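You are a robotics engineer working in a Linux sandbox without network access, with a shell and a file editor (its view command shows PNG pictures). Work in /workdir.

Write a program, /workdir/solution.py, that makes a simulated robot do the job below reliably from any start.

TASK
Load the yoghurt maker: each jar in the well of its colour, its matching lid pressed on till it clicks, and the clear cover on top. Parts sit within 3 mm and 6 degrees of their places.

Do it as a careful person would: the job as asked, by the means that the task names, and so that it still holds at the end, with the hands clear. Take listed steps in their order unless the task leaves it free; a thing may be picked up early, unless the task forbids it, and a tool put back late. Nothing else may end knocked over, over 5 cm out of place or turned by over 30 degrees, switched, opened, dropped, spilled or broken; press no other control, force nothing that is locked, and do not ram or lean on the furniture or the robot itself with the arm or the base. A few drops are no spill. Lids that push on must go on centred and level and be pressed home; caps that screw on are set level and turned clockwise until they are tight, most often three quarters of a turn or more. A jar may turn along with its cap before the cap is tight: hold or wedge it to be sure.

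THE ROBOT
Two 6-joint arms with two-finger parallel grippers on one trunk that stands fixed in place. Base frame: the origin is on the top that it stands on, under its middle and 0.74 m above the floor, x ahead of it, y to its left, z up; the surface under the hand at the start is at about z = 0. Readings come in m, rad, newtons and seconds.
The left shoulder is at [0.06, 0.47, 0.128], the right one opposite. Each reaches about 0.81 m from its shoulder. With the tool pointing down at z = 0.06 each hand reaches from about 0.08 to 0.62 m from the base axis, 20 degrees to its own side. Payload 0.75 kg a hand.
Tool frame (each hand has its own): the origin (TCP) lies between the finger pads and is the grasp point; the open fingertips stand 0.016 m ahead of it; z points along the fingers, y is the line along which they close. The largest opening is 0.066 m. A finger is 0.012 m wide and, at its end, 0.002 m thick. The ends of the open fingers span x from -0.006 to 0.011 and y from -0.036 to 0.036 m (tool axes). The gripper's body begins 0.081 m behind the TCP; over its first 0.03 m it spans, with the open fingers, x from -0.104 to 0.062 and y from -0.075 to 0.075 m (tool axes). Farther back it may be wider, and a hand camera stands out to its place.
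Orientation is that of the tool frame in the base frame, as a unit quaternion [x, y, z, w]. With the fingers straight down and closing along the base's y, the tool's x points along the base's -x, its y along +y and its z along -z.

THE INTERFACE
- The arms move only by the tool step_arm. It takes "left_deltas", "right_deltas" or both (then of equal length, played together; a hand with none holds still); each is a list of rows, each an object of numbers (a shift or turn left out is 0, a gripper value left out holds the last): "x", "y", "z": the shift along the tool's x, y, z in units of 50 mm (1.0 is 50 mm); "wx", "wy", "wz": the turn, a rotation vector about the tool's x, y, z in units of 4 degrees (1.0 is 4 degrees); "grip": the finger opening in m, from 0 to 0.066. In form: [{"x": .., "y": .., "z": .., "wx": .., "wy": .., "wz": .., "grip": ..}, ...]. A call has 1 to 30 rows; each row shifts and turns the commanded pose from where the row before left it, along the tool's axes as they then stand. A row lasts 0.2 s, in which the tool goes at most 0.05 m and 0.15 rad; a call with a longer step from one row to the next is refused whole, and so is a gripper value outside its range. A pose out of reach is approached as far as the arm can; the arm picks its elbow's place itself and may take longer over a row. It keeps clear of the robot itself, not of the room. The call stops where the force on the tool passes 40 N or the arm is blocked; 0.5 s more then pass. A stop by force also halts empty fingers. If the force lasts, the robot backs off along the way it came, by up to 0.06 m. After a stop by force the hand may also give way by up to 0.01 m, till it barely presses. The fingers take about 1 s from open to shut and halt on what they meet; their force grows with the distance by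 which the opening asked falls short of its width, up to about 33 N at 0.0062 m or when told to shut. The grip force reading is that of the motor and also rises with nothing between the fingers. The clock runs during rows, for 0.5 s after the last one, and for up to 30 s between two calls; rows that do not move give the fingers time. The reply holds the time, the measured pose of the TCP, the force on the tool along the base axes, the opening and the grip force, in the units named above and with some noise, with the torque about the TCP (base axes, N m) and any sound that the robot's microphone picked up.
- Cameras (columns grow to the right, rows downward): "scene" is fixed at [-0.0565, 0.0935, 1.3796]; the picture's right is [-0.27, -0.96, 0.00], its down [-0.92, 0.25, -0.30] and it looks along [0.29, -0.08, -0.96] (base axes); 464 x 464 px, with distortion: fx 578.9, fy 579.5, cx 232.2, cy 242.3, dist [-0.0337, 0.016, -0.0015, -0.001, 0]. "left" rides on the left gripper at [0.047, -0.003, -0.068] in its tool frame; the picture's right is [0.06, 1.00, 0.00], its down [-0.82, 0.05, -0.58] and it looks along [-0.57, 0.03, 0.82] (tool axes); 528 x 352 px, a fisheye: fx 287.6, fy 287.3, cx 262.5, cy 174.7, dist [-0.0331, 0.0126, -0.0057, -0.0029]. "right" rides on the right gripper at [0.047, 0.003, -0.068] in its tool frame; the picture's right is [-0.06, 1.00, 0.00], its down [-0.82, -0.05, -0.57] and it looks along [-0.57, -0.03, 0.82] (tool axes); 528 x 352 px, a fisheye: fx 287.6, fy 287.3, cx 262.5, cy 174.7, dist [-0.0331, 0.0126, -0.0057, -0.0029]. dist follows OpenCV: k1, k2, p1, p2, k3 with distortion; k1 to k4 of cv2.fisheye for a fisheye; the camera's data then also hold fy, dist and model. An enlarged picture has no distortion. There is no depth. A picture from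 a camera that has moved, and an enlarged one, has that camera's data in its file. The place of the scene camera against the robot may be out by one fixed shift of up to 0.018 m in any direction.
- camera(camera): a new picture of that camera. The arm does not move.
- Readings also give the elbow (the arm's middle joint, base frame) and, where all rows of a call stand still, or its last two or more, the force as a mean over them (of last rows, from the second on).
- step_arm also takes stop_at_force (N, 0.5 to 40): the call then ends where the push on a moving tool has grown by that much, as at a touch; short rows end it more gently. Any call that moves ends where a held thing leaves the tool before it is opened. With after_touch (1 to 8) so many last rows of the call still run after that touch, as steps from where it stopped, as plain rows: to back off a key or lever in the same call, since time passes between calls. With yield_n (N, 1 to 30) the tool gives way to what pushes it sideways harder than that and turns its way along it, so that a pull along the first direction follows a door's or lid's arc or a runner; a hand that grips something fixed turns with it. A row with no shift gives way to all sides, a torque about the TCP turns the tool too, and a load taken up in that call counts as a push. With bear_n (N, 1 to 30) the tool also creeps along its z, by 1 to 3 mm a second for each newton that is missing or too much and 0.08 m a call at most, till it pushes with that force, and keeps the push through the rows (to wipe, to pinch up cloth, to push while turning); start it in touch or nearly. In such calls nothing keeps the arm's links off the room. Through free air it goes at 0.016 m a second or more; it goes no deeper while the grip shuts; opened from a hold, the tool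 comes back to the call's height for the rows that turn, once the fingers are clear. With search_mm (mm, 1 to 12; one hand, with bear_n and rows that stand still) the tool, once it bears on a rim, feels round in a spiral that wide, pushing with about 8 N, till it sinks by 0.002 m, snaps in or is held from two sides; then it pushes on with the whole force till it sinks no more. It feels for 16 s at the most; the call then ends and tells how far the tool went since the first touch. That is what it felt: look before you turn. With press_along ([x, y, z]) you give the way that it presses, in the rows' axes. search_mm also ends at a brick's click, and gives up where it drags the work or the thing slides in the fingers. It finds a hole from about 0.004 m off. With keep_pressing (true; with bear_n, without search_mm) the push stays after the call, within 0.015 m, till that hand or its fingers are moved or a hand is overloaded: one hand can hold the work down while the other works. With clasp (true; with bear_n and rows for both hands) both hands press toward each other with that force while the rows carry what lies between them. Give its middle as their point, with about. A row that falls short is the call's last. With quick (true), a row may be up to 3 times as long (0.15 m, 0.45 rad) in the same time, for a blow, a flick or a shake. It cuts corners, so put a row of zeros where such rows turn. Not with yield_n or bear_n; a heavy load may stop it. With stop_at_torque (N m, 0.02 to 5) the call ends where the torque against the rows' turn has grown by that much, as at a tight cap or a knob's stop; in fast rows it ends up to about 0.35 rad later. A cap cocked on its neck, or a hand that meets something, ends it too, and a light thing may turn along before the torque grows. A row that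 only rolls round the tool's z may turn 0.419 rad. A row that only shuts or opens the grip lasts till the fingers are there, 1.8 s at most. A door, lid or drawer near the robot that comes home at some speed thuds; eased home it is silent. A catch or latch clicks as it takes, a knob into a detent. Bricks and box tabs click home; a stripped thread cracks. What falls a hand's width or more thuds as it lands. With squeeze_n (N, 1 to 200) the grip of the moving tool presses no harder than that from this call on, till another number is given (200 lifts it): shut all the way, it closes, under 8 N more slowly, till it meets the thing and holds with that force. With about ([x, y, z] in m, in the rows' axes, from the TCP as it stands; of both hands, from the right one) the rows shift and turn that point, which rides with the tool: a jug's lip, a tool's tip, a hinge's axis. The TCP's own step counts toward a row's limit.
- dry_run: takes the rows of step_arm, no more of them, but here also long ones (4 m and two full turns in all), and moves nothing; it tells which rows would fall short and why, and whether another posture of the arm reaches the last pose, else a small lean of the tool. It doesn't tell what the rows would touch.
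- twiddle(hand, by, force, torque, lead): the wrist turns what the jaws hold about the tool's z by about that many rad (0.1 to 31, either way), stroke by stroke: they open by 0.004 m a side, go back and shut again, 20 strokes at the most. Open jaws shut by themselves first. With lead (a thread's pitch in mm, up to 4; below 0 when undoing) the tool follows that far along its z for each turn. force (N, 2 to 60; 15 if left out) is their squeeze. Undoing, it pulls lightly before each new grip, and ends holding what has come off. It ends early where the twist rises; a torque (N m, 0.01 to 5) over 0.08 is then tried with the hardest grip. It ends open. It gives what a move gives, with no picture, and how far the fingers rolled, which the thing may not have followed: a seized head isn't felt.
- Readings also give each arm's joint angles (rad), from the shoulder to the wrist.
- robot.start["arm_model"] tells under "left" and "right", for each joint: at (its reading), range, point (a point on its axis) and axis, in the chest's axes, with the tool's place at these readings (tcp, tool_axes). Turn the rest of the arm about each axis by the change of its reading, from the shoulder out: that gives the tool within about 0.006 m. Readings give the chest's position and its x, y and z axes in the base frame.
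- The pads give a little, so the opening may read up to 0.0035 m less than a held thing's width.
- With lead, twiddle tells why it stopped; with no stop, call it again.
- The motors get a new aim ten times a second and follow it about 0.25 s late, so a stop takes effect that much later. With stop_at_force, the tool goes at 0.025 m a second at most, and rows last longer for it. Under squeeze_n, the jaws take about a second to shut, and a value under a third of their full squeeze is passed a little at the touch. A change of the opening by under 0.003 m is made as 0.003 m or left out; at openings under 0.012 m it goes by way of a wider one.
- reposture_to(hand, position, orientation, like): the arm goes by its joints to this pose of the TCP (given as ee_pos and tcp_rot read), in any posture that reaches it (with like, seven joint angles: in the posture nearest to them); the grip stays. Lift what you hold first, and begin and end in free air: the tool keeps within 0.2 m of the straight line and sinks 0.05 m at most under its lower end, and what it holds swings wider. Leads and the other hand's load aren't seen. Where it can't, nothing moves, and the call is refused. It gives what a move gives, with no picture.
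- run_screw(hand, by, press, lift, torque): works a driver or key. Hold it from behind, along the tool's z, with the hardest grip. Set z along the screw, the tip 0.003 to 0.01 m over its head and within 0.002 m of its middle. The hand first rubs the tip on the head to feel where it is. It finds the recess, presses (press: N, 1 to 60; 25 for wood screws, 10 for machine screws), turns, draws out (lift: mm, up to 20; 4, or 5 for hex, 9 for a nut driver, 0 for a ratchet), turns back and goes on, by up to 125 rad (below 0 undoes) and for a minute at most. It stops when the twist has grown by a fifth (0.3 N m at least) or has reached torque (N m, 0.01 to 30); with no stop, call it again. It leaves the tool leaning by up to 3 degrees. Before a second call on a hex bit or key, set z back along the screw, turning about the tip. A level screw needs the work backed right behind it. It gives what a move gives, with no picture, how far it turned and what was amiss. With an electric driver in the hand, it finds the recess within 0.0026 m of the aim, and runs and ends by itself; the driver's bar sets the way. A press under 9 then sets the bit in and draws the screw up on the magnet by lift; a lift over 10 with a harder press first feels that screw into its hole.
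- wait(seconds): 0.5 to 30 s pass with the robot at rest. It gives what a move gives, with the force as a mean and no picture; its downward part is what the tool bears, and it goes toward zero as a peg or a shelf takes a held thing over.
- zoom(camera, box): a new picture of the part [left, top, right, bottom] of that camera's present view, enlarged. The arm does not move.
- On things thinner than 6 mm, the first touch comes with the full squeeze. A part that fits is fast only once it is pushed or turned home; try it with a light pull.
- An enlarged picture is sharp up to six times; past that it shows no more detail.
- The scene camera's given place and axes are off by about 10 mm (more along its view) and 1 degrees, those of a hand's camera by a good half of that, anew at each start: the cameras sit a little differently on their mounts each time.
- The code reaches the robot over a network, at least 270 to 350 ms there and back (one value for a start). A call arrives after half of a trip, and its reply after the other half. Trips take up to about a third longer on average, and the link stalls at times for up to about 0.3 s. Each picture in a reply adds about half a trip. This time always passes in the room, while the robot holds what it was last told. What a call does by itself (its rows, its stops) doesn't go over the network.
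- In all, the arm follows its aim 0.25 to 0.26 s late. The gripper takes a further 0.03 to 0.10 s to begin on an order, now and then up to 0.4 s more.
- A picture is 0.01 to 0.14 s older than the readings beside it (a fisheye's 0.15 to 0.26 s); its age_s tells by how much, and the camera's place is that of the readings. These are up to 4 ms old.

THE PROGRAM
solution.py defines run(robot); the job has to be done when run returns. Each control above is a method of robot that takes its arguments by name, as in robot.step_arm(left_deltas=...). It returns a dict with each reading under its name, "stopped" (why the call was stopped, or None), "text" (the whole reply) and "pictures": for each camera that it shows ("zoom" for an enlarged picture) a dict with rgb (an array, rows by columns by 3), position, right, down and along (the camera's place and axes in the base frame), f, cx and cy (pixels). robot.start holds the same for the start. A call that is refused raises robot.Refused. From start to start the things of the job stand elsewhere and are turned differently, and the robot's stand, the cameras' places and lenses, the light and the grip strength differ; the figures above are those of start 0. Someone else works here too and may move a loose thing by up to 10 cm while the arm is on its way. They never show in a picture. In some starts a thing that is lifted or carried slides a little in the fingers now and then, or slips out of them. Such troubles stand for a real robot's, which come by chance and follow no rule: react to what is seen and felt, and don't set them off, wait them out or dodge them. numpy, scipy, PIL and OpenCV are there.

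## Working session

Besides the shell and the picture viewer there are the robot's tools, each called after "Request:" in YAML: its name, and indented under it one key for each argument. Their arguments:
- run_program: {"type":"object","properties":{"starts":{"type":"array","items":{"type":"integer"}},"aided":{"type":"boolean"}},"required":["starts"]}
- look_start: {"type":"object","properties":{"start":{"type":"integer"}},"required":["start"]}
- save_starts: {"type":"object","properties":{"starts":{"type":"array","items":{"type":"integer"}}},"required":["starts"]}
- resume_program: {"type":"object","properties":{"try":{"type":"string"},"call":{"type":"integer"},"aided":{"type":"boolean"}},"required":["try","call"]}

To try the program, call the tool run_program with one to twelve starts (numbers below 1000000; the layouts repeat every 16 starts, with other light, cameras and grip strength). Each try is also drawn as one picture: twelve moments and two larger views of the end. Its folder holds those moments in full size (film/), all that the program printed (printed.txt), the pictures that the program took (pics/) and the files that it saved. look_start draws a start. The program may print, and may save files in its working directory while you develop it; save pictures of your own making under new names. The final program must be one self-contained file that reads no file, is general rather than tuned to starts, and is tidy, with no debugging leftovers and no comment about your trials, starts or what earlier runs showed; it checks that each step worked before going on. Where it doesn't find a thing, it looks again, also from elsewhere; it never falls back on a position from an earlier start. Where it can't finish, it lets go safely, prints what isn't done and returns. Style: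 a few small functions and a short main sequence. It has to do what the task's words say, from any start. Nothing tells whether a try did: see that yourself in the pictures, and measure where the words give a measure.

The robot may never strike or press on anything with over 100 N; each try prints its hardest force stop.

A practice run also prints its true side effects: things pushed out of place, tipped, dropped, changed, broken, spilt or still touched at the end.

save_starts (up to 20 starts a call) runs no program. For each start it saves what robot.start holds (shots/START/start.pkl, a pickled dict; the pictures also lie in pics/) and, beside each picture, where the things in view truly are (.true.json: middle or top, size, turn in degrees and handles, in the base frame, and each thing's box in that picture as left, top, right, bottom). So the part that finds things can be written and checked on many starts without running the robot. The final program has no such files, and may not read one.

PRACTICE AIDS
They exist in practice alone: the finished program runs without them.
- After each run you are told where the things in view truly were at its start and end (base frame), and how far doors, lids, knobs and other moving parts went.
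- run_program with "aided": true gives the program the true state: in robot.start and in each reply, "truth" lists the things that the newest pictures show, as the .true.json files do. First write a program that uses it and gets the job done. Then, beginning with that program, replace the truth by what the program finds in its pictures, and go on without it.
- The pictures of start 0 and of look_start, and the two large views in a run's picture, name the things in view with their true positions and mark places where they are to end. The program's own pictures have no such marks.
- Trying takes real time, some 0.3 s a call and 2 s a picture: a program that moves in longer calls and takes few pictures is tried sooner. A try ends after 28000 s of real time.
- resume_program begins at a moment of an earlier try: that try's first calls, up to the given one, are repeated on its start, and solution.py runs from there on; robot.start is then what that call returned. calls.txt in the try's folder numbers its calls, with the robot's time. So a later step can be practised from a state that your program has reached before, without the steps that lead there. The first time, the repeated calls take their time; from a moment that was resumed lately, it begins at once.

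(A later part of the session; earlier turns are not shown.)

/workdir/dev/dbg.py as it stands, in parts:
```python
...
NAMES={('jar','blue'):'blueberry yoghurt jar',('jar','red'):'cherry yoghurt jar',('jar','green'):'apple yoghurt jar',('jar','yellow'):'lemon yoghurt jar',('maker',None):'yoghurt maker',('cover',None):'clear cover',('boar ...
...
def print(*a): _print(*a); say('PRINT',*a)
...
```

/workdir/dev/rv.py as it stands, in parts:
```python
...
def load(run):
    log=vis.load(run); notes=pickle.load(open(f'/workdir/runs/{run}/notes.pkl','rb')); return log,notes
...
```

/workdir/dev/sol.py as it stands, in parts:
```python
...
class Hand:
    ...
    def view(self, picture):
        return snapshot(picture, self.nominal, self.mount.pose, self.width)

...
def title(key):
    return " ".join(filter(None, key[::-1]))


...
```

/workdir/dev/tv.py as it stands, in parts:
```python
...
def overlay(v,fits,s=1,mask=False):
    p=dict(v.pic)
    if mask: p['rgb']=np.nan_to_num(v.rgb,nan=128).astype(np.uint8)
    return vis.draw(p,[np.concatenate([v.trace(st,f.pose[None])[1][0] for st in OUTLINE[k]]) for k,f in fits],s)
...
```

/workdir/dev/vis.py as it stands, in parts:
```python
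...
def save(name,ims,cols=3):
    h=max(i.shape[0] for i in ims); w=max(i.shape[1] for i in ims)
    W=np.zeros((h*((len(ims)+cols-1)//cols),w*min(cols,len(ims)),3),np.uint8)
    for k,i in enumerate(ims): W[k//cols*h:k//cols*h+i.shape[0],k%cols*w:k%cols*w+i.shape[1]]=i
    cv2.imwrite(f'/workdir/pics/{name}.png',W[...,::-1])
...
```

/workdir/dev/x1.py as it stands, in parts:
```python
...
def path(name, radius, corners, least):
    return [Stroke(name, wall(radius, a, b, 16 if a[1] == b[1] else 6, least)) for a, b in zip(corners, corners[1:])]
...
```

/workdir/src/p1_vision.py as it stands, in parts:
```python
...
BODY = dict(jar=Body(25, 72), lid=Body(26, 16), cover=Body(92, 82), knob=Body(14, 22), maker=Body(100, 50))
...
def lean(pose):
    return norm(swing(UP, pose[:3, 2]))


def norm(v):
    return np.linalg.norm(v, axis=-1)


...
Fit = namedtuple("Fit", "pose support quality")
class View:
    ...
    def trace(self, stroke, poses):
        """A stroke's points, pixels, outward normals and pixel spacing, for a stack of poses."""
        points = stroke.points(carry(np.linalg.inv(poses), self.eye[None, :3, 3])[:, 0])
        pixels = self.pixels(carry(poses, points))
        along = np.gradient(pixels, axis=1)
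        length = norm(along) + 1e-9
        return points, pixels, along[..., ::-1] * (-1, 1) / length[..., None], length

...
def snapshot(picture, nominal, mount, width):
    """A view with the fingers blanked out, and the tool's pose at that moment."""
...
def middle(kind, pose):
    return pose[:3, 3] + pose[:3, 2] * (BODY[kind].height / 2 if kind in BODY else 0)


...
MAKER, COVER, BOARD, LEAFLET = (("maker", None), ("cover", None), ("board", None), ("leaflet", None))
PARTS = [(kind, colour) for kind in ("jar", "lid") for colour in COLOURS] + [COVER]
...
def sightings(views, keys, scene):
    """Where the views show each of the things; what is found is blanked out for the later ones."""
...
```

Request:
run_program:
  starts: [64,78,79,65,66,69,70,71,74,75,76,77]
  aided: true

```text
start 64: the program ran to its end; ended at 675 s after 409 calls; force stops 0; side effects: none; picture: runs/016_start64/film.png
truly, at the start (base frame, m): yoghurt maker middle [0.29, -0.129, 0.025], turned -93.0 degrees; cherry yoghurt jar middle [0.333, 0.187, 0.046], turned -177.0 degrees; blueberry yoghurt jar middle [0.421, 0.289, 0.046], turned 14.0 degrees; lemon yoghurt jar middle [0.345, 0.258, 0.046], turned -90.0 degrees; apple yoghurt jar middle [0.424, 0.205, 0.046], turned -81.0 degrees; clear cover middle [0.35, -0.419, 0.041], turned -4.0 degrees; red jar lid middle [0.29, 0.058, 0.018], turned -100.0 degrees; blue jar lid middle [0.467, 0.094, 0.018], turned -58.0 degrees; yellow jar lid middle [0.262, 0.258, 0.018], turned 90.0 degrees; green jar lid middle [0.262, 0.175, 0.018], turned 90.0 degrees; yoghurt leaflet middle [0.615, -0.085, 0.133], turned -90.0 degrees; yoghurt board middle [0.345, 0.175, 0.005], turned -90.0 degrees; light switch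 rocker middle [0.735, 0.4, 0.353], turned to -7.0 degrees (shut -7.0, open 7.0)
truly, at the end (base frame, m): yoghurt maker middle [0.291, -0.129, 0.025], turned -93.0 degrees; cherry yoghurt jar middle [0.327, -0.172, 0.05], turned 79.0 degrees; blueberry yoghurt jar middle [0.332, -0.093, 0.05], turned 120.0 degrees; lemon yoghurt jar middle [0.253, -0.089, 0.05], turned -138.0 degrees; apple yoghurt jar middle [0.249, -0.166, 0.05], turned 145.0 degrees; clear cover middle [0.291, -0.131, 0.083], turned -10.0 degrees; red jar lid middle [0.327, -0.172, 0.084], turned -45.0 degrees; blue jar lid middle [0.332, -0.093, 0.084], turned 80.0 degrees; yellow jar lid middle [0.253, -0.089, 0.084], turned 41.0 degrees; green jar lid middle [0.249, -0.166, 0.084], turned 4.0 degrees; yoghurt board middle [0.345, 0.175, 0.005], turned -90.0 degrees
truly, parts that move: light switch rocker turns from -7 (shut) to 7 (open) degrees: -7 at the start, -7 to -7 on the way, -7 at the end
Setback: the yellow lid is not where it was
The yoghurt maker is loaded.

start 78: the program ran to its end; ended at 536 s after 362 calls; force stops 0; side effects: none; picture: runs/016_start78/film.png
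truly, at the start (base frame, m): yoghurt maker middle [0.217, -0.065, 0.025], turned -91.0 degrees; cherry yoghurt jar middle [0.261, 0.232, 0.046], turned -163.0 degrees; blueberry yoghurt jar middle [0.437, 0.31, 0.025], turned -87.0 degrees; lemon yoghurt jar middle [0.304, 0.333, 0.046], turned 98.0 degrees; apple yoghurt jar middle [0.353, 0.223, 0.046], turned 57.0 degrees; clear cover middle [0.233, -0.315, 0.041], turned 175.0 degrees; red jar lid middle [0.272, 0.119, 0.018], turned 26.0 degrees; blue jar lid middle [0.115, 0.115, 0.015], turned 165.0 degrees; yellow jar lid middle [0.217, 0.355, 0.017], turned -124.0 degrees; green jar lid middle [0.182, 0.2, 0.018], turned 109.0 degrees; light switch rocker middle [0.635, 0.45, 0.353], turned to -7.0 degrees (shut -7.0, open 7.0); yoghurt board middle [0.245, 0.225, 0.005], turned -90.0 degrees; yoghurt leaflet middle [0.499, -0.056, 0.133], turned -87.0 degrees
truly, at the end (base frame, m): yoghurt maker middle [0.217, -0.066, 0.025], turned -91.0 degrees; cherry yoghurt jar middle [0.255, -0.106, 0.05], turned 107.0 degrees; blueberry yoghurt jar middle [0.256, -0.026, 0.05], turned 47.0 degrees; lemon yoghurt jar middle [0.178, -0.027, 0.05], turned 23.0 degrees; apple yoghurt jar middle [0.177, -0.104, 0.05], turned -10.0 degrees; clear cover middle [0.215, -0.065, 0.083], turned -139.0 degrees; red jar lid middle [0.255, -0.106, 0.084], turned -2.0 degrees; blue jar lid middle [0.256, -0.026, 0.084], turned 99.0 degrees; yellow jar lid middle [0.178, -0.027, 0.084], turned 72.0 degrees; green jar lid middle [0.177, -0.104, 0.084], turned 56.0 degrees; yoghurt board middle [0.245, 0.225, 0.005], turned -90.0 degrees; yoghurt leaflet middle [0.499, -0.056, 0.133], turned -87.0 degrees
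truly, parts that move: light switch rocker turns from -7 (shut) to 7 (open) degrees: -7 at the start, -7 to -7 on the way, -7 at the end
The yoghurt maker is loaded.

start 79: the program ran to its end; ended at 480 s after 332 calls; force stops 0; side effects: none; picture: runs/016_start79/film.png
truly, at the start (base frame, m): yoghurt maker middle [0.325, 0.015, 0.025], turned -90.0 degrees; cherry yoghurt jar middle [0.442, 0.198, 0.046], turned -88.0 degrees; blueberry yoghurt jar middle [0.421, 0.403, 0.046], turned -34.0 degrees; lemon yoghurt jar middle [0.346, 0.381, 0.046], turned -169.0 degrees; apple yoghurt jar middle [0.456, 0.311, 0.046], turned -79.0 degrees; clear cover middle [0.247, -0.26, 0.041], turned 42.0 degrees; red jar lid middle [0.366, 0.177, 0.018], turned 37.0 degrees; blue jar lid middle [0.245, 0.16, 0.016], turned -12.0 degrees; yellow jar lid middle [0.221, 0.357, 0.016], turned -68.0 degrees; green jar lid middle [0.308, 0.274, 0.018], turned 111.0 degrees; yoghurt board middle [0.356, 0.279, 0.005], turned -88.0 degrees; yoghurt leaflet middle [0.598, -0.095, 0.133], turned -95.0 degrees
truly, at the end (base frame, m): yoghurt maker middle [0.325, 0.015, 0.025], turned -90.0 degrees; cherry yoghurt jar middle [0.365, -0.026, 0.05], turned 152.0 degrees; blueberry yoghurt jar middle [0.366, 0.054, 0.05], turned -154.0 degrees; lemon yoghurt jar middle [0.286, 0.053, 0.05], turned 139.0 degrees; apple yoghurt jar middle [0.286, -0.025, 0.05], turned -99.0 degrees; clear cover middle [0.326, 0.016, 0.083], turned 109.0 degrees; red jar lid middle [0.365, -0.026, 0.084], turned 28.0 degrees; blue jar lid middle [0.366, 0.054, 0.084], turned -47.0 degrees; yellow jar lid middle [0.286, 0.053, 0.084], turned -94.0 degrees; green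 jar lid middle [0.286, -0.025, 0.084], turned 69.0 degrees; yoghurt board middle [0.356, 0.279, 0.005], turned -88.0 degrees
truly, parts that move: light switch rocker turns from -7 (shut) to 7 (open) degrees: -7 at the start, -7 to -7 on the way, -7 at the end
The yoghurt maker is loaded.

start 65: the program ran to its end; ended at 736 s after 450 calls; force stops 0; side effects: none; picture: runs/016_start65/film.png
truly, at the start (base frame, m): yoghurt maker middle [0.366, -0.123, 0.025], turned 1.0 degrees; cherry yoghurt jar middle [0.475, 0.024, 0.036], turned -168.0 degrees; blueberry yoghurt jar middle [0.428, 0.258, 0.046], turned -90.0 degrees; lemon yoghurt jar middle [0.355, 0.274, 0.046], turned -77.0 degrees; apple yoghurt jar middle [0.462, 0.187, 0.046], turned -167.0 degrees; clear cover middle [0.27, -0.405, 0.041], turned -157.0 degrees; red jar lid middle [0.355, 0.103, 0.018], turned -57.0 degrees; blue jar lid middle [0.224, 0.124, 0.018], turned 8.0 degrees; yellow jar lid middle [0.206, 0.268, 0.015], turned 20.0 degrees; green jar lid middle [0.3, 0.186, 0.018], turned -86.0 degrees; yoghurt board middle [0.345, 0.175, 0.005], turned -90.0 degrees; yoghurt leaflet middle [0.615, -0.085, 0.133], turned -90.0 degrees; light switch rocker middle [0.735, 0.4, 0.353], turned to -7.0 degrees (shut -7.0, open 7.0)
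truly, at the end (base frame, m): yoghurt maker middle [0.366, -0.123, 0.025], turned 1.0 degrees; cherry yoghurt jar middle [0.405, -0.083, 0.05], turned 35.0 degrees; blueberry yoghurt jar middle [0.325, -0.084, 0.05], turned -135.0 degrees; lemon yoghurt jar middle [0.327, -0.164, 0.05], turned 155.0 degrees; apple yoghurt jar middle [0.405, -0.163, 0.05], turned 130.0 degrees; clear cover middle [0.366, -0.123, 0.083], turned -52.0 degrees; red jar lid middle [0.405, -0.083, 0.084], turned -72.0 degrees; blue jar lid middle [0.325, -0.084, 0.084], turned 159.0 degrees; yellow jar lid middle [0.327, -0.164, 0.084], turned -91.0 degrees; green jar lid middle [0.405, -0.163, 0.084], turned -115.0 degrees; yoghurt board middle [0.345, 0.175, 0.005], turned -90.0 degrees
truly, parts that move: light switch rocker turns from -7 (shut) to 7 (open) degrees: -7 at the start, -7 to -7 on the way, -7 at the end
The yoghurt maker is loaded.

start 66: the program ran to its end; ended at 679 s after 416 calls; force stops 0; side effects: none; picture: runs/016_start66/film.png
truly, at the start (base frame, m): yoghurt maker middle [0.187, -0.111, 0.025], turned -9.0 degrees; cherry yoghurt jar middle [0.217, 0.079, 0.046], turned 150.0 degrees; blueberry yoghurt jar middle [0.337, 0.366, 0.025], turned -5.0 degrees; lemon yoghurt jar middle [0.222, 0.301, 0.046], turned 89.0 degrees; apple yoghurt jar middle [0.322, 0.076, 0.046], turned 139.0 degrees; clear cover middle [0.249, -0.382, 0.041], turned 165.0 degrees; red jar lid middle [0.239, 0.19, 0.018], turned -129.0 degrees; blue jar lid middle [0.118, 0.106, 0.018], turned 65.0 degrees; yellow jar lid middle [0.119, 0.302, 0.015], turned -154.0 degrees; green jar lid middle [0.154, 0.188, 0.018], turned 89.0 degrees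; light switch rocker middle [0.635, 0.4, 0.353], turned to -7.0 degrees (shut -7.0, open 7.0); yoghurt leaflet middle [0.51, -0.138, 0.133], turned -88.0 degrees; yoghurt board middle [0.237, 0.186, 0.005], turned -91.0 degrees
truly, at the end (base frame, m): yoghurt maker middle [0.187, -0.111, 0.025], turned -9.0 degrees; cherry yoghurt jar middle [0.233, -0.078, 0.05], turned -103.0 degrees; blueberry yoghurt jar middle [0.154, -0.067, 0.05], turned -175.0 degrees; lemon yoghurt jar middle [0.142, -0.144, 0.05], turned -49.0 degrees; apple yoghurt jar middle [0.219, -0.156, 0.05], turned -172.0 degrees; clear cover middle [0.188, -0.111, 0.083], turned 165.0 degrees; red jar lid middle [0.233, -0.078, 0.084], turned -179.0 degrees; blue jar lid middle [0.154, -0.067, 0.084], turned 69.0 degrees; yellow jar lid middle [0.142, -0.144, 0.084], turned -14.0 degrees; green jar lid middle [0.219, -0.156, 0.084], turned 97.0 degrees; yoghurt board middle [0.237, 0.186, 0.005], turned -91.0 degrees; light switch rocker middle [0.635, 0.4, 0.353], turned to -7.0 degrees (shut -7.0, open 7.0); yoghurt leaflet middle [0.51, -0.138, 0.133], turned -88.0 degrees
truly, parts that move: light switch rocker turns from -7 (shut) to 7 (open) degrees: -7 at the start, -7 to -7 on the way, -7 at the end
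Setback: the cover left the hand
The yoghurt maker is loaded.

start 69: the program ran to its end; ended at 723 s after 457 calls; force stops 0; side effects: none; picture: runs/016_start69/film.png
truly, at the start (base frame, m): yoghurt maker middle [0.292, -0.085, 0.025], turned -93.0 degrees; cherry yoghurt jar middle [0.503, 0.055, 0.04], turned 71.0 degrees; blueberry yoghurt jar middle [0.433, 0.299, 0.046], turned -144.0 degrees; lemon yoghurt jar middle [0.345, 0.258, 0.046], turned -90.0 degrees; apple yoghurt jar middle [0.443, 0.143, 0.046], turned -96.0 degrees; clear cover middle [0.348, -0.413, 0.041], turned 41.0 degrees; red jar lid middle [0.341, 0.192, 0.018], turned 88.0 degrees; blue jar lid middle [0.243, 0.087, 0.018], turned 31.0 degrees; yellow jar lid middle [0.259, 0.286, 0.018], turned -10.0 degrees; green jar lid middle [0.269, 0.167, 0.018], turned -103.0 degrees; yoghurt leaflet middle [0.616, -0.085, 0.133], turned -90.0 degrees; yoghurt board middle [0.345, 0.175, 0.005], turned -90.0 degrees; light switch rocker middle [0.735, 0.4, 0.353], turned to -7.0 degrees (shut -7.0, open 7.0)
truly, at the end (base frame, m): yoghurt maker middle [0.292, -0.085, 0.025], turned -93.0 degrees; cherry yoghurt jar middle [0.329, -0.128, 0.05], turned -57.0 degrees; blueberry yoghurt jar middle [0.334, -0.048, 0.05], turned 142.0 degrees; lemon yoghurt jar middle [0.255, -0.045, 0.05], turned -75.0 degrees; apple yoghurt jar middle [0.251, -0.122, 0.05], turned 79.0 degrees; clear cover middle [0.292, -0.084, 0.083], turned 2.0 degrees; red jar lid middle [0.329, -0.128, 0.084], turned 52.0 degrees; blue jar lid middle [0.334, -0.048, 0.084], turned 78.0 degrees; yellow jar lid middle [0.255, -0.045, 0.084], turned -67.0 degrees; green jar lid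 middle [0.251, -0.122, 0.084], turned 125.0 degrees; yoghurt board middle [0.345, 0.175, 0.005], turned -90.0 degrees
truly, parts that move: light switch rocker turns from -7 (shut) to 7 (open) degrees: -7 at the start, -7 to -7 on the way, -7 at the end
Setback: the yellow jar is not where it was
The yoghurt maker is loaded.

start 70: the program ran to its end; ended at 397 s after 286 calls; force stops 0; side effects: none; picture: runs/016_start70/film.png
truly, at the start (base frame, m): yoghurt maker middle [0.286, 0.021, 0.025], turned -90.0 degrees; cherry yoghurt jar middle [0.468, 0.27, 0.046], turned 130.0 degrees; blueberry yoghurt jar middle [0.411, 0.382, 0.046], turned 87.0 degrees; lemon yoghurt jar middle [0.344, 0.367, 0.046], turned -90.0 degrees; apple yoghurt jar middle [0.369, 0.29, 0.046], turned 75.0 degrees; clear cover middle [0.254, -0.258, 0.041], turned -102.0 degrees; red jar lid middle [0.357, 0.212, 0.018], turned 107.0 degrees; blue jar lid middle [0.247, 0.178, 0.018], turned -101.0 degrees; yellow jar lid middle [0.261, 0.367, 0.018], turned 90.0 degrees; green jar lid middle [0.24, 0.284, 0.018], turned -46.0 degrees; yoghurt board middle [0.344, 0.284, 0.005], turned -90.0 degrees; light switch rocker middle [0.735, 0.5, 0.353], turned to -7.0 degrees (shut -7.0, open 7.0)
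truly, at the end (base frame, m): yoghurt maker middle [0.286, 0.021, 0.025], turned -90.0 degrees; cherry yoghurt jar middle [0.325, -0.018, 0.05], turned 162.0 degrees; blueberry yoghurt jar middle [0.325, 0.06, 0.05], turned -78.0 degrees; lemon yoghurt jar middle [0.247, 0.061, 0.05], turned -141.0 degrees; apple yoghurt jar middle [0.246, -0.017, 0.05], turned 147.0 degrees; clear cover middle [0.286, 0.022, 0.083], turned -39.0 degrees; red jar lid middle [0.325, -0.018, 0.084], turned 11.0 degrees; blue jar lid middle [0.325, 0.06, 0.084], turned -159.0 degrees; yellow jar lid middle [0.247, 0.061, 0.084], turned 2.0 degrees; green jar lid middle [0.246, -0.017, 0.084], turned -9.0 degrees; yoghurt board middle [0.344, 0.284, 0.005], turned -90.0 degrees
truly, parts that move: light switch rocker turns from -7 (shut) to 7 (open) degrees: -7 at the start, -7 to -7 on the way, -7 at the end
The yoghurt maker is loaded.

start 71: the program ran to its end; ended at 473 s after 310 calls; force stops 0; side effects: none; picture: runs/016_start71/film.png
truly, at the start (base frame, m): yoghurt maker middle [0.315, 0.016, 0.025], turned -93.0 degrees; cherry yoghurt jar middle [0.444, 0.172, 0.046], turned 155.0 degrees; blueberry yoghurt jar middle [0.42, 0.458, 0.025], turned -175.0 degrees; lemon yoghurt jar middle [0.35, 0.337, 0.046], turned 11.0 degrees; apple yoghurt jar middle [0.458, 0.274, 0.046], turned -5.0 degrees; clear cover middle [0.239, -0.255, 0.041], turned 19.0 degrees; red jar lid middle [0.345, 0.192, 0.018], turned 90.0 degrees; blue jar lid middle [0.26, 0.212, 0.018], turned 153.0 degrees; yellow jar lid middle [0.253, 0.412, 0.015], turned 29.0 degrees; green jar lid middle [0.221, 0.317, 0.018], turned -54.0 degrees; yoghurt board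 middle [0.345, 0.275, 0.005], turned -90.0 degrees
truly, at the end (base frame, m): yoghurt maker middle [0.315, 0.015, 0.025], turned -93.0 degrees; cherry yoghurt jar middle [0.354, -0.027, 0.05], turned 37.0 degrees; blueberry yoghurt jar middle [0.356, 0.054, 0.05], turned -59.0 degrees; lemon yoghurt jar middle [0.278, 0.056, 0.05], turned -43.0 degrees; apple yoghurt jar middle [0.275, -0.023, 0.05], turned -14.0 degrees; clear cover middle [0.316, 0.016, 0.083], turned 78.0 degrees; red jar lid middle [0.354, -0.027, 0.084], turned 61.0 degrees; blue jar lid middle [0.356, 0.054, 0.084], turned 32.0 degrees; yellow jar lid middle [0.278, 0.056, 0.084], turned -116.0 degrees; green jar lid middle [0.275, -0.023, 0.084], turned -123.0 degrees; yoghurt board middle [0.345, 0.275, 0.005], turned -90.0 degrees
truly, parts that move: light switch rocker turns from -7 (shut) to 7 (open) degrees: -7 at the start, -7 to -7 on the way, -7 at the end
The yoghurt maker is loaded.

start 74: the program ran to its end; ended at 665 s after 401 calls; force stops 0; side effects: none; picture: runs/016_start74/film.png
truly, at the start (base frame, m): yoghurt maker middle [0.293, -0.133, 0.025], turned -87.0 degrees; cherry yoghurt jar middle [0.349, 0.183, 0.046], turned 158.0 degrees; blueberry yoghurt jar middle [0.46, 0.291, 0.046], turned -162.0 degrees; lemon yoghurt jar middle [0.378, 0.293, 0.046], turned -142.0 degrees; apple yoghurt jar middle [0.429, 0.188, 0.046], turned -130.0 degrees; clear cover middle [0.314, -0.388, 0.041], turned -169.0 degrees; red jar lid middle [0.465, 0.083, 0.018], turned 56.0 degrees; blue jar lid middle [0.336, 0.075, 0.018], turned -10.0 degrees; yellow jar lid middle [0.208, 0.262, 0.015], turned 9.0 degrees; green jar lid middle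 [0.262, 0.175, 0.018], turned 90.0 degrees; yoghurt board middle [0.345, 0.175, 0.005], turned -90.0 degrees; yoghurt leaflet middle [0.617, -0.082, 0.133], turned -91.0 degrees
truly, at the end (base frame, m): yoghurt maker middle [0.293, -0.133, 0.025], turned -87.0 degrees; cherry yoghurt jar middle [0.335, -0.17, 0.05], turned 68.0 degrees; blueberry yoghurt jar middle [0.33, -0.091, 0.05], turned 167.0 degrees; lemon yoghurt jar middle [0.25, -0.095, 0.05], turned 168.0 degrees; apple yoghurt jar middle [0.256, -0.175, 0.05], turned 91.0 degrees; clear cover middle [0.294, -0.131, 0.083], turned -150.0 degrees; red jar lid middle [0.335, -0.17, 0.084], turned 11.0 degrees; blue jar lid middle [0.33, -0.091, 0.084], turned 67.0 degrees; yellow jar lid middle [0.25, -0.095, 0.084], turned 125.0 degrees; green jar lid middle [0.256, -0.175, 0.084], turned -33.0 degrees; yoghurt board middle [0.345, 0.175, 0.005], turned -90.0 degrees
truly, parts that move: light switch rocker turns from -7 (shut) to 7 (open) degrees: -7 at the start, -7 to -7 on the way, -7 at the end
The yoghurt maker is loaded.

start 75: the program ran to its end; ended at 870 s after 533 calls; force stops 0; side effects: none; picture: runs/016_start75/film.png
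truly, at the start (base frame, m): yoghurt maker middle [0.312, -0.101, 0.025], turned -83.0 degrees; cherry yoghurt jar middle [0.439, 0.064, 0.046], turned -153.0 degrees; blueberry yoghurt jar middle [0.536, 0.234, 0.025], turned -102.0 degrees; lemon yoghurt jar middle [0.351, 0.295, 0.046], turned 159.0 degrees; apple yoghurt jar middle [0.416, 0.174, 0.046], turned -97.0 degrees; clear cover middle [0.258, -0.374, 0.041], turned -65.0 degrees; red jar lid middle [0.348, 0.097, 0.018], turned -109.0 degrees; blue jar lid middle [0.241, 0.113, 0.018], turned 83.0 degrees; yellow jar lid middle [0.213, 0.279, 0.016], turned 105.0 degrees; green jar lid middle [0.34, 0.215, 0.018], turned 134.0 degrees; yoghurt leaflet middle [0.603, -0.127, 0.133], turned -95.0 degrees; yoghurt board middle [0.334, 0.185, 0.005], turned -97.0 degrees; light switch rocker middle [0.735, 0.4, 0.353], turned to -7.0 degrees (shut -7.0, open 7.0)
truly, at the end (base frame, m): yoghurt maker middle [0.312, -0.101, 0.025], turned -83.0 degrees; cherry yoghurt jar middle [0.356, -0.136, 0.05], turned 80.0 degrees; blueberry yoghurt jar middle [0.347, -0.056, 0.05], turned 108.0 degrees; lemon yoghurt jar middle [0.268, -0.068, 0.05], turned 97.0 degrees; apple yoghurt jar middle [0.278, -0.145, 0.05], turned -88.0 degrees; clear cover middle [0.313, -0.099, 0.083], turned 9.0 degrees; red jar lid middle [0.356, -0.136, 0.084], turned -89.0 degrees; blue jar lid middle [0.347, -0.056, 0.084], turned 120.0 degrees; yellow jar lid middle [0.268, -0.068, 0.084], turned -127.0 degrees; green jar lid middle [0.278, -0.145, 0.084], turned 133.0 degrees; yoghurt board middle [0.334, 0.185, 0.005], turned -97.0 degrees; yoghurt leaflet middle [0.603, -0.127, 0.133], turned -95.0 degrees
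truly, parts that move: light switch rocker turns from -7 (shut) to 7 (open) degrees: -7 at the start, -7 to -7 on the way, -7 at the end
Setback: the blue jar left the hand
The yoghurt maker is loaded.

start 76: the program ran to its end; ended at 726 s after 429 calls; force stops 0; side effects: none; picture: runs/016_start76/film.png
truly, at the start (base frame, m): yoghurt maker middle [0.285, -0.122, 0.025], turned -107.0 degrees; cherry yoghurt jar middle [0.404, 0.095, 0.046], turned -104.0 degrees; blueberry yoghurt jar middle [0.468, 0.302, 0.046], turned 19.0 degrees; lemon yoghurt jar middle [0.347, 0.372, 0.025], turned 8.0 degrees; apple yoghurt jar middle [0.436, 0.182, 0.046], turned -87.0 degrees; clear cover middle [0.27, -0.392, 0.041], turned 53.0 degrees; red jar lid middle [0.224, 0.087, 0.016], turned 87.0 degrees; blue jar lid middle [0.363, 0.167, 0.018], turned 12.0 degrees; yellow jar lid middle [0.262, 0.313, 0.014], turned 174.0 degrees; green jar lid middle [0.254, 0.204, 0.018], turned 26.0 degrees; yoghurt leaflet middle [0.6, -0.042, 0.133], turned -90.0 degrees; yoghurt board middle [0.353, 0.178, 0.005], turned -87.0 degrees
truly, at the end (base frame, m): yoghurt maker middle [0.285, -0.122, 0.025], turned -107.0 degrees; cherry yoghurt jar middle [0.311, -0.172, 0.05], turned 63.0 degrees; blueberry yoghurt jar middle [0.334, -0.097, 0.05], turned -169.0 degrees; lemon yoghurt jar middle [0.259, -0.074, 0.05], turned 130.0 degrees; apple yoghurt jar middle [0.237, -0.149, 0.05], turned 19.0 degrees; clear cover middle [0.285, -0.123, 0.083], turned 165.0 degrees; red jar lid middle [0.311, -0.172, 0.084], turned 86.0 degrees; blue jar lid middle [0.334, -0.097, 0.084], turned -144.0 degrees; yellow jar lid middle [0.259, -0.074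, 0.084], turned 36.0 degrees; green jar lid middle [0.237, -0.149, 0.084], turned -106.0 degrees; yoghurt board middle [0.353, 0.178, 0.005], turned -87.0 degrees
truly, parts that move: light switch rocker turns from -7 (shut) to 7 (open) degrees: -7 at the start, -7 to -7 on the way, -7 at the end
The yoghurt maker is loaded.

start 77: the program ran to its end; ended at 805 s after 475 calls; force stops 0; side effects: none; picture: runs/016_start77/film.png
truly, at the start (base frame, m): yoghurt maker middle [0.333, -0.108, 0.025], turned -112.0 degrees; cherry yoghurt jar middle [0.43, 0.09, 0.046], turned -96.0 degrees; blueberry yoghurt jar middle [0.505, 0.35, 0.025], turned 170.0 degrees; lemon yoghurt jar middle [0.367, 0.264, 0.046], turned -96.0 degrees; apple yoghurt jar middle [0.44, 0.172, 0.046], turned -96.0 degrees; clear cover middle [0.331, -0.382, 0.041], turned 27.0 degrees; red jar lid middle [0.348, 0.099, 0.018], turned 84.0 degrees; blue jar lid middle [0.351, 0.175, 0.018], turned -87.0 degrees; yellow jar lid middle [0.257, 0.296, 0.018], turned 49.0 degrees; green jar lid middle [0.245, 0.121, 0.018], turned -103.0 degrees; yoghurt board middle [0.357, 0.181, 0.005], turned -96.0 degrees; yoghurt leaflet middle [0.616, -0.103, 0.133], turned -88.0 degrees; light switch rocker middle [0.735, 0.4, 0.353], turned to -7.0 degrees (shut -7.0, open 7.0)
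truly, at the end (base frame, m): yoghurt maker middle [0.333, -0.108, 0.025], turned -112.0 degrees; cherry yoghurt jar middle [0.354, -0.161, 0.05], turned -85.0 degrees; blueberry yoghurt jar middle [0.385, -0.086, 0.05], turned 98.0 degrees; lemon yoghurt jar middle [0.312, -0.057, 0.05], turned -169.0 degrees; apple yoghurt jar middle [0.281, -0.13, 0.05], turned 101.0 degrees; clear cover middle [0.332, -0.109, 0.083], turned 92.0 degrees; red jar lid middle [0.354, -0.161, 0.084], turned 20.0 degrees; blue jar lid middle [0.385, -0.086, 0.084], turned -52.0 degrees; yellow jar lid middle [0.312, -0.057, 0.084], turned -29.0 degrees; green jar lid middle [0.281, -0.13, 0.084], turned 96.0 degrees; yoghurt board middle [0.357, 0.181, 0.005], turned -96.0 degrees
truly, parts that move: light switch rocker turns from -7 (shut) to 7 (open) degrees: -7 at the start, -7 to -7 on the way, -7 at the end
Setback: the maker is not where it was
The yoghurt maker is loaded.
```

```bash
cd /workdir; cat > dev/moves.py <<'E'
"""truth jumps of parts not explained by being carried + context of setbacks"""
import sys,pickle,glob,os,re,numpy as np
for run in sorted(os.path.basename(r) for a in sys.argv[1:] for r in glob.glob(f'/workdir/runs/{a}*')):
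    L=[l.rstrip() for l in open(f'/workdir/runs/{run}/trace.txt') if l[0]=='[']
    log=None
    for j,l in enumerate(L):
        if 'Setback' in l:
            log=log or pickle.load(open(f'/workdir/runs/{run}/log.pkl','rb'))
            print('==',run); print('\n'.join(x[:130] for x in L[j-3:j+1]))
            i=int(l[1:l.index(']')]); T={}
            for k,(n,a,r) in enumerate(log[:i+26]):
                for t in r.get('truth',[]):
                    c=np.array(t['centre'])*1000
                    if k>i-10 and t['name'] in T and (np.linalg.norm(c-T[t['name']][0])>6 or abs(t['tilt']-T[t['name']][1])>8): print('   ',k,n,t['name'],T[t['name']],'->',c,t['tilt'])
                    T[t['name']]=c,t['tilt'],k
E
python dev/moves.py 016
```

```text
== 016_start64
[317] PLAN yellow lid left tilt 15 roll 0 to [251.4 -89.6  73.5] final cost [25.8  3.5]
[321]   track yellow lid s87 q63 [ 2.9 -0.9  4.5 -1.4 -0.5  0. ]
[323]   track yellow lid s2 q0 [-10.7  -6.7 -10.4   0.    0.   -0. ]
[323] PRINT Setback: the yellow lid is not where it wasTraceback (most recent call last):
  File "/workdir/dev/moves.py", line 15, in <module>
    T[t['name']]=c,t['tilt'],k
                   ~^^^^^^^^
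KeyError: 'tilt'
```

```bash
cd /workdir && sed -i "s/for t in r.get('truth',\[\]):/for t in [t for t in r.get('truth',[]) if 'tilt' in t]:/" dev/moves.py && python dev/moves.py 016
```

```text
== 016_start64
[317] PLAN yellow lid left tilt 15 roll 0 to [251.4 -89.6  73.5] final cost [25.8  3.5]
[321]   track yellow lid s87 q63 [ 2.9 -0.9  4.5 -1.4 -0.5  0. ]
[323]   track yellow lid s2 q0 [-10.7  -6.7 -10.4   0.    0.   -0. ]
[323] PRINT Setback: the yellow lid is not where it was
    322 step_arm yellow jar lid (array([262., 258.,  18.]), 0, 321) -> [288. 172.  18.] 0
== 016_start66
[360]   track cover s91 q50 [ 0.8  0.7  1.4  0.1 -0.3 -0. ]
[360]  took True w 27.0 [-1.1 -0.3 -2.6  0.3 -0.3  0.2]
[361]    ! step_arm stopped in row 5 (right hand): the held thing left the tool; the commanded pose is now the measured one None
[361] PRINT Setback: the cover left the hand
    361 step_arm clear cover (array([ 249., -382.,   41.]), 0, 360) -> [ 248. -388.   41.] 0
== 016_start69
[192]  SEATED green jar [ 1.2  0.2 -0.2] t0.7 true [ 1.6 -0.5  0. ] t0
[192] PLAN yellow jar left tilt 15 roll 0 to [250.7 -35.9  18.5] final cost [13.2  3.5]
[195]   track yellow jar s11 q0 [ 27.5 -16.6 -11.8   7.1   3.6  -0. ]
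[195] PRINT Setback: the yellow jar is not where it was
    186 step_arm apple yoghurt jar (array([ 251., -122.,   70.]), 0, 185) -> [ 252. -123.   52.] 0
== 016_start75
[30]   track blue jar s75 q43 [-0.3  0.2  0.5  0.   0.1  0.1]
[30]  took True w 48.6 [ 0.2  0.1 -1.4 -0.1  0.2  0.1]
[31]    ! step_arm stopped in row 5 (left hand): the held thing left the tool; the commanded pose is now the measured one None
[31] PRINT Setback: the blue jar left the hand
== 016_start77
[368]  took True w 51.3 [ 0.3 -0.  -1.8  1.   0.7 -0.6]
[371]   track yellow lid s76 q35 [-0.3 -0.5  0.  -0.7  0.4  0. ]
[371]   track maker s47 q12 [11.4  9.6  0.1  0.6 -0.3 -0. ]
[371] PRINT Setback: the maker is not where it was
    369 step_arm yellow jar lid (array([257., 298.,  18.]), 0, 368) -> [259. 294. 125.] 1
    370 step_arm yellow jar lid (array([259., 294., 125.]), 1, 369) -> [306. -64. 133.] 4
    372 step_arm yellow jar lid (array([306., -64., 133.]), 4, 371) -> [ 89. 172. 122.] 3
    374 step_arm yellow jar lid (array([ 89., 172., 121.]), 3, 373) -> [ 85. 172.  29.] 3
    375 step_arm yellow jar lid (array([ 85., 172.,  29.]), 3, 374) -> [ 85. 172.  15.] 3
    376 step_arm yellow jar lid (array([ 85., 172.,  15.]), 3, 375) -> [ 84. 171.   8.] 0
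```

```bash
cd /workdir && python dev/rv.py 016_start69 195 016_start77 371 016_start64 323; python - <<'E'
import pickle,numpy as np
log=pickle.load(open('/workdir/runs/016_start69/log.pkl','rb')); last=None
for k,(n,a,r) in enumerate(log[:230]):
    for t in r.get('truth',[]):
        if t['name'].startswith('lemon') and (t['centre'],t['tilt'])!=last: last=t['centre'],t['tilt']; print(k,last)
E
grep "^\[" runs/016_start77/trace.txt | awk -F'[][]' '$2>=395 && $2<=425' | cut -c1-150
```

```text
0 ([0.345, 0.258, 0.046], 0)
[400] SURVEY missing [] [(array([ 1.9, -1.1,  5.2]), np.float64(0.97)), (array([1.4, 2.6, 0. ]), np.float64(0.97))]
[400] PLAN yellow lid left tilt 15 roll 345 to [302.8 -56.5  79.2] final cost [18.6  3.5]
[403]   track yellow lid s96 q60 [24.8 15.6 -9.5  2.1 -1.8 -0. ]
[403]  took False w 64.2 
[403] PLAN yellow lid left tilt 15 roll 0 to [302.8 -56.5  79.2] final cost [17.5  2.4]
[407]   track yellow lid s96 q58 [-7.8  7.5 -2.6 -0.2  0.6  0. ]
[409]   track yellow lid s93 q54 [ 0.3 -2.8  0.8 -0.1 -0.7 -0. ]
[411]   track yellow lid s87 q48 [-0.4 -0.8  0.6  0.5  0.2  0. ]
[413]   track yellow lid s83 q42 [-0.5 -0.5 -0.  -0.2  0.2  0. ]
[415]   track yellow lid s89 q46 [-0.3  0.8  1.1  0.2 -0.4 -0. ]
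[415]  took True w 51.3 [-1.3  0.1 -1.  -0.3 -0.1  0.1]
[419]   track yellow lid s74 q36 [-0.3  0.1 -0.3  2.1  2.   0. ]
[419]   HOLD [ 0.3 -0.2  0.2  0.7  2.8 -0.2]
[419]   track maker s81 q36 [10.9  6.4 -7.7  0.3 -1.9 -0. ]
[419]    off [-12.5  -6.9  40.4] t4.5 true [-12.1  -4.5  40. ] t2 Fz 4.1
[421]   track yellow lid s80 q41 [ 0.  -0.2 -0.2 -0.3  0.1 -0. ]
[421]   track maker s83 q37 [-0.2  0.8 -1.   0.5  0.3  0. ]
[421]    off [ 0.1  0.6 36.8] t0.5 true [-0.1  2.5 36. ] t3 Fz 1.5
[423]   track yellow lid s88 q47 [-0.  -0.1 -0.  -0.  -0.2 -0. ]
[423]   track maker s84 q33 [-0.  -0.4  0.2  0.2  0.   0. ]
[423]    off [ 0.7  0.1 18.9] t0.6 true [ 0.9  1.5 19. ] t2 Fz 3.8
[425]   track yellow lid s82 q44 [ 0.2  0.   0.1  0.2 -0.9 -0. ]
[425]   track maker s79 q33 [-0.9  0.4 -0.5  1.   0.6  0.1]
[425]    off [-0.6  0.1 13.3] t1.2 true [-0.1  0.5 14. ] t2 Fz -1.5
```

View /workdir/pics/rv.png

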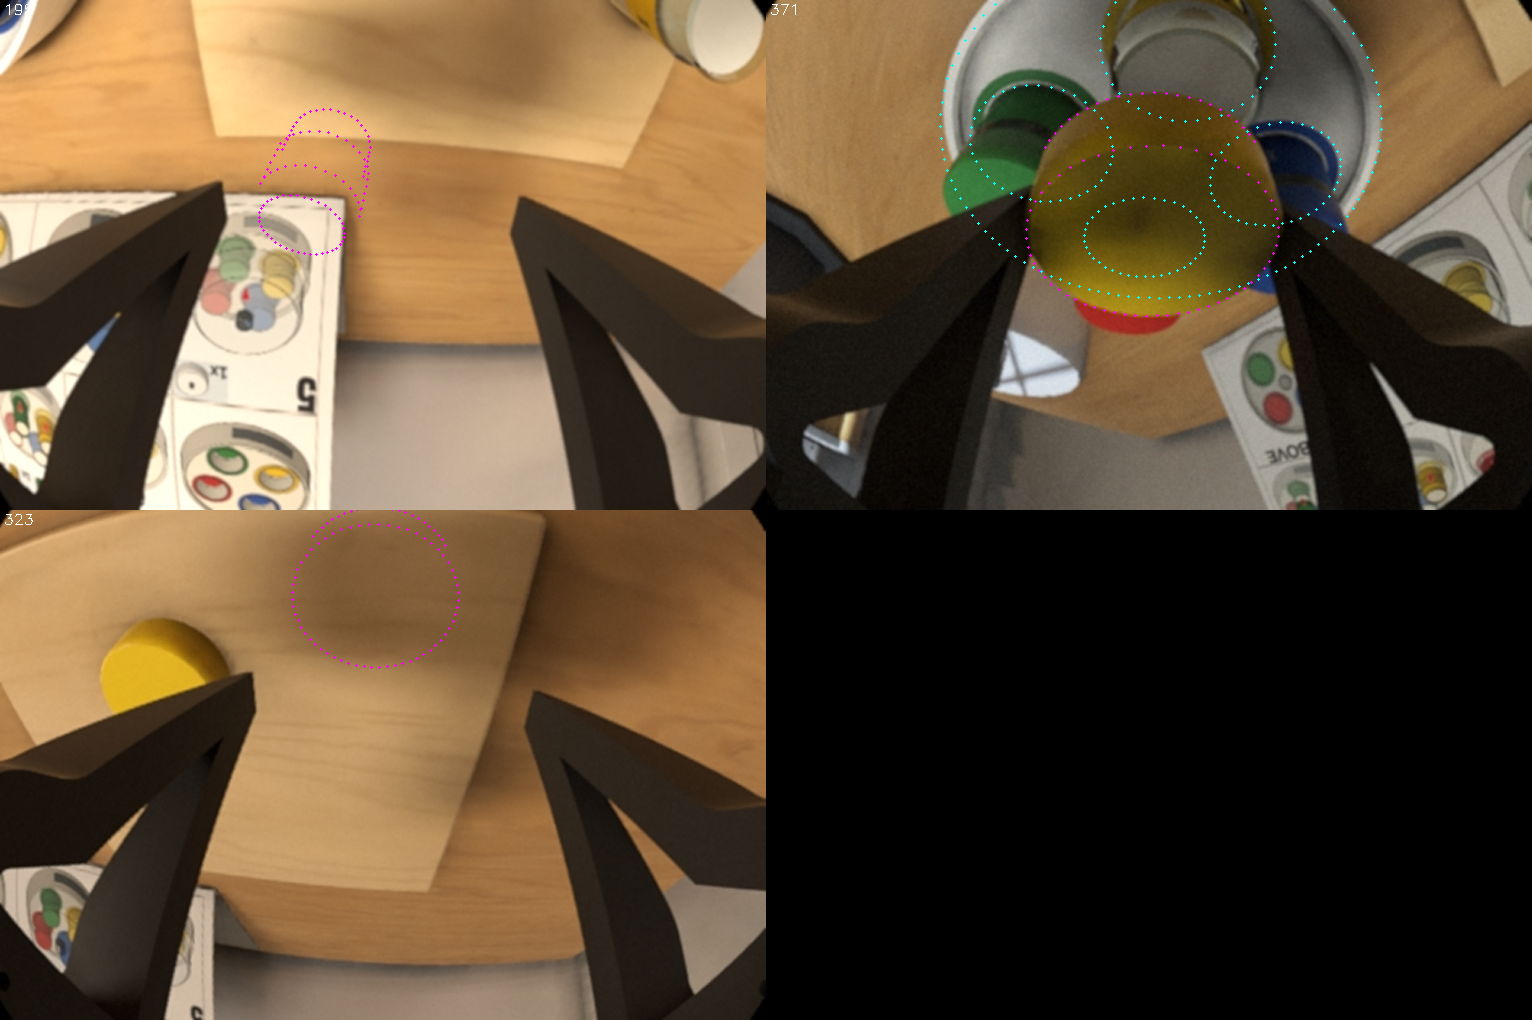

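```bash
cd /workdir && cat > dev/t32.py <<'E'
"""survey results vs truth for runs (from notes); -s RUN: replay first survey with details"""
import sys; sys.path.insert(0,'/workdir/dev')
from rv import *
def views_of(log,n):
    idx=[]; i=n[0]
    while i>0 and len(idx)<16 and not (log[i][0]=='step_arm' and any('grip' in r for rows in log[i][1].values() if isinstance(rows,list) for r in rows if isinstance(r,dict))):
        if log[i][0]=='camera': idx.append(i)
        i-=1
    idx=idx[::-1]; idx=idx[-(16 if len(idx)==16 else 8):]; V=[]
    for i in idx:
        p=log[i][2]['pictures']; side=list(p)[0]; nom,mt=n[3][side=='right']; v=snapshot(p[side],nom,mt[0],66); v.pic=p[side]; v.i=i; V.append(v)
    return V
if __name__=='__main__':
  if sys.argv[1]=='-s':
    log,notes=load(sys.argv[2]); n=[n for n in notes if n[1]=='scene'][int(sys.argv[3]) if sys.argv[3:] else 0]; V=views_of(log,n)
    F=sightings(V,PARTS+[MAKER,BOARD,LEAFLET],{})
    for k in PARTS+[MAKER,BOARD,LEAFLET]: print(k,[(s.view.i,int(100*s.quality),middle(k[0],s.pose).round().tolist(),int(lean(s.pose))) for s in F if s.key==k])
    vis.save('rv',[overlay(v,[(s.key,Fit(s.pose,0,0)) for s in F if s.view is v],1) for v in V[:6]],3)
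  else:
    for run in sorted(os.path.basename(r) for a in sys.argv[1:] for r in glob.glob(f'/workdir/runs/{a}*')):
        log,notes=load(run)
        for n in [n for n in notes if n[1]=='scene']:
            T={t['name']:t for x in log[:n[0]+1] for t in x[2].get('truth',[])}; o=[]
            for k,P in n[2].items():
                if k[0] in BODY and NAMES[k] in T:
                    e=middle(k[0],P)-1000*np.array(T[NAMES[k]]['centre']); t=lean(P)-T[NAMES[k]]['tilt']
                    if norm(e)>28 or abs(t)>22: o.append('%s %s %d'%(title(k),e,t))
            if o: print(run,n[0],o)
E
python dev/t32.py 015 016; python dev/t32.py -s 016_start69
```

```text
016_start69 21 ['yellow jar [  96.6 -112.1   -1. ] 0']
('jar', 'blue') [(6, 24, [422.0, 308.0, 39.0], 1), (8, 31, [423.0, 310.0, 37.0], 2), (10, 30, [430.0, 312.0, 37.0], 2)]
('jar', 'red') [(4, 49, [485.0, 67.0, 35.0], 47), (6, 44, [477.0, 73.0, 42.0], 50), (10, 43, [482.0, 71.0, 27.0], 53), (14, 55, [499.0, 55.0, 48.0], 45)]
('jar', 'green') [(14, 28, [441.0, 156.0, 41.0], 4), (16, 38, [440.0, 156.0, 47.0], 2)]
('jar', 'yellow') [(4, 40, [428.0, 152.0, 42.0], 2), (6, 37, [427.0, 153.0, 39.0], 2), (8, 34, [428.0, 155.0, 35.0], 4)]
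('lid', 'blue') [(8, 67, [231.0, 98.0, 3.0], 1), (10, 33, [233.0, 106.0, 11.0], 4), (18, 66, [242.0, 105.0, 12.0], 4)]
('lid', 'red') [(6, 60, [326.0, 202.0, 13.0], 5), (8, 82, [330.0, 205.0, 6.0], 0), (10, 74, [337.0, 207.0, 4.0], 2), (18, 64, [342.0, 221.0, 12.0], 6)]
('lid', 'green') [(8, 71, [257.0, 181.0, 10.0], 1), (10, 65, [266.0, 183.0, 3.0], 2), (18, 50, [268.0, 193.0, 11.0], 5)]
('lid', 'yellow') [(8, 89, [250.0, 302.0, 10.0], 7), (10, 66, [260.0, 306.0, 5.0], 6)]
('cover', None) [(16, 55, [359.0, -408.0, 43.0], 0), (20, 34, [355.0, -396.0, 39.0], 0)]
('maker', None) [(6, 47, [274.0, -75.0, 20.0], 3), (8, 72, [275.0, -71.0, 13.0], 2), (16, 63, [294.0, -83.0, 25.0], 1), (18, 85, [293.0, -78.0, 30.0], 1), (20, 50, [289.0, -70.0, 35.0], 1)]
('board', None) [(6, 34, [328.0, 185.0, -7.0], 1), (8, 44, [333.0, 189.0, -13.0], 2), (10, 47, [339.0, 191.0, -14.0], 2), (16, 24, [338.0, 179.0, 4.0], 1)]
('leaflet', None) [(4, 44, [495.0, -77.0, 1.0], 2), (6, 28, [494.0, -67.0, -3.0], 1), (14, 61, [522.0, -81.0, 9.0], 1), (16, 56, [531.0, -79.0, -2.0], 0), (18, 57, [544.0, -73.0, -6.0], 1), (20, 58, [532.0, -64.0, 5.0], 0)]
```

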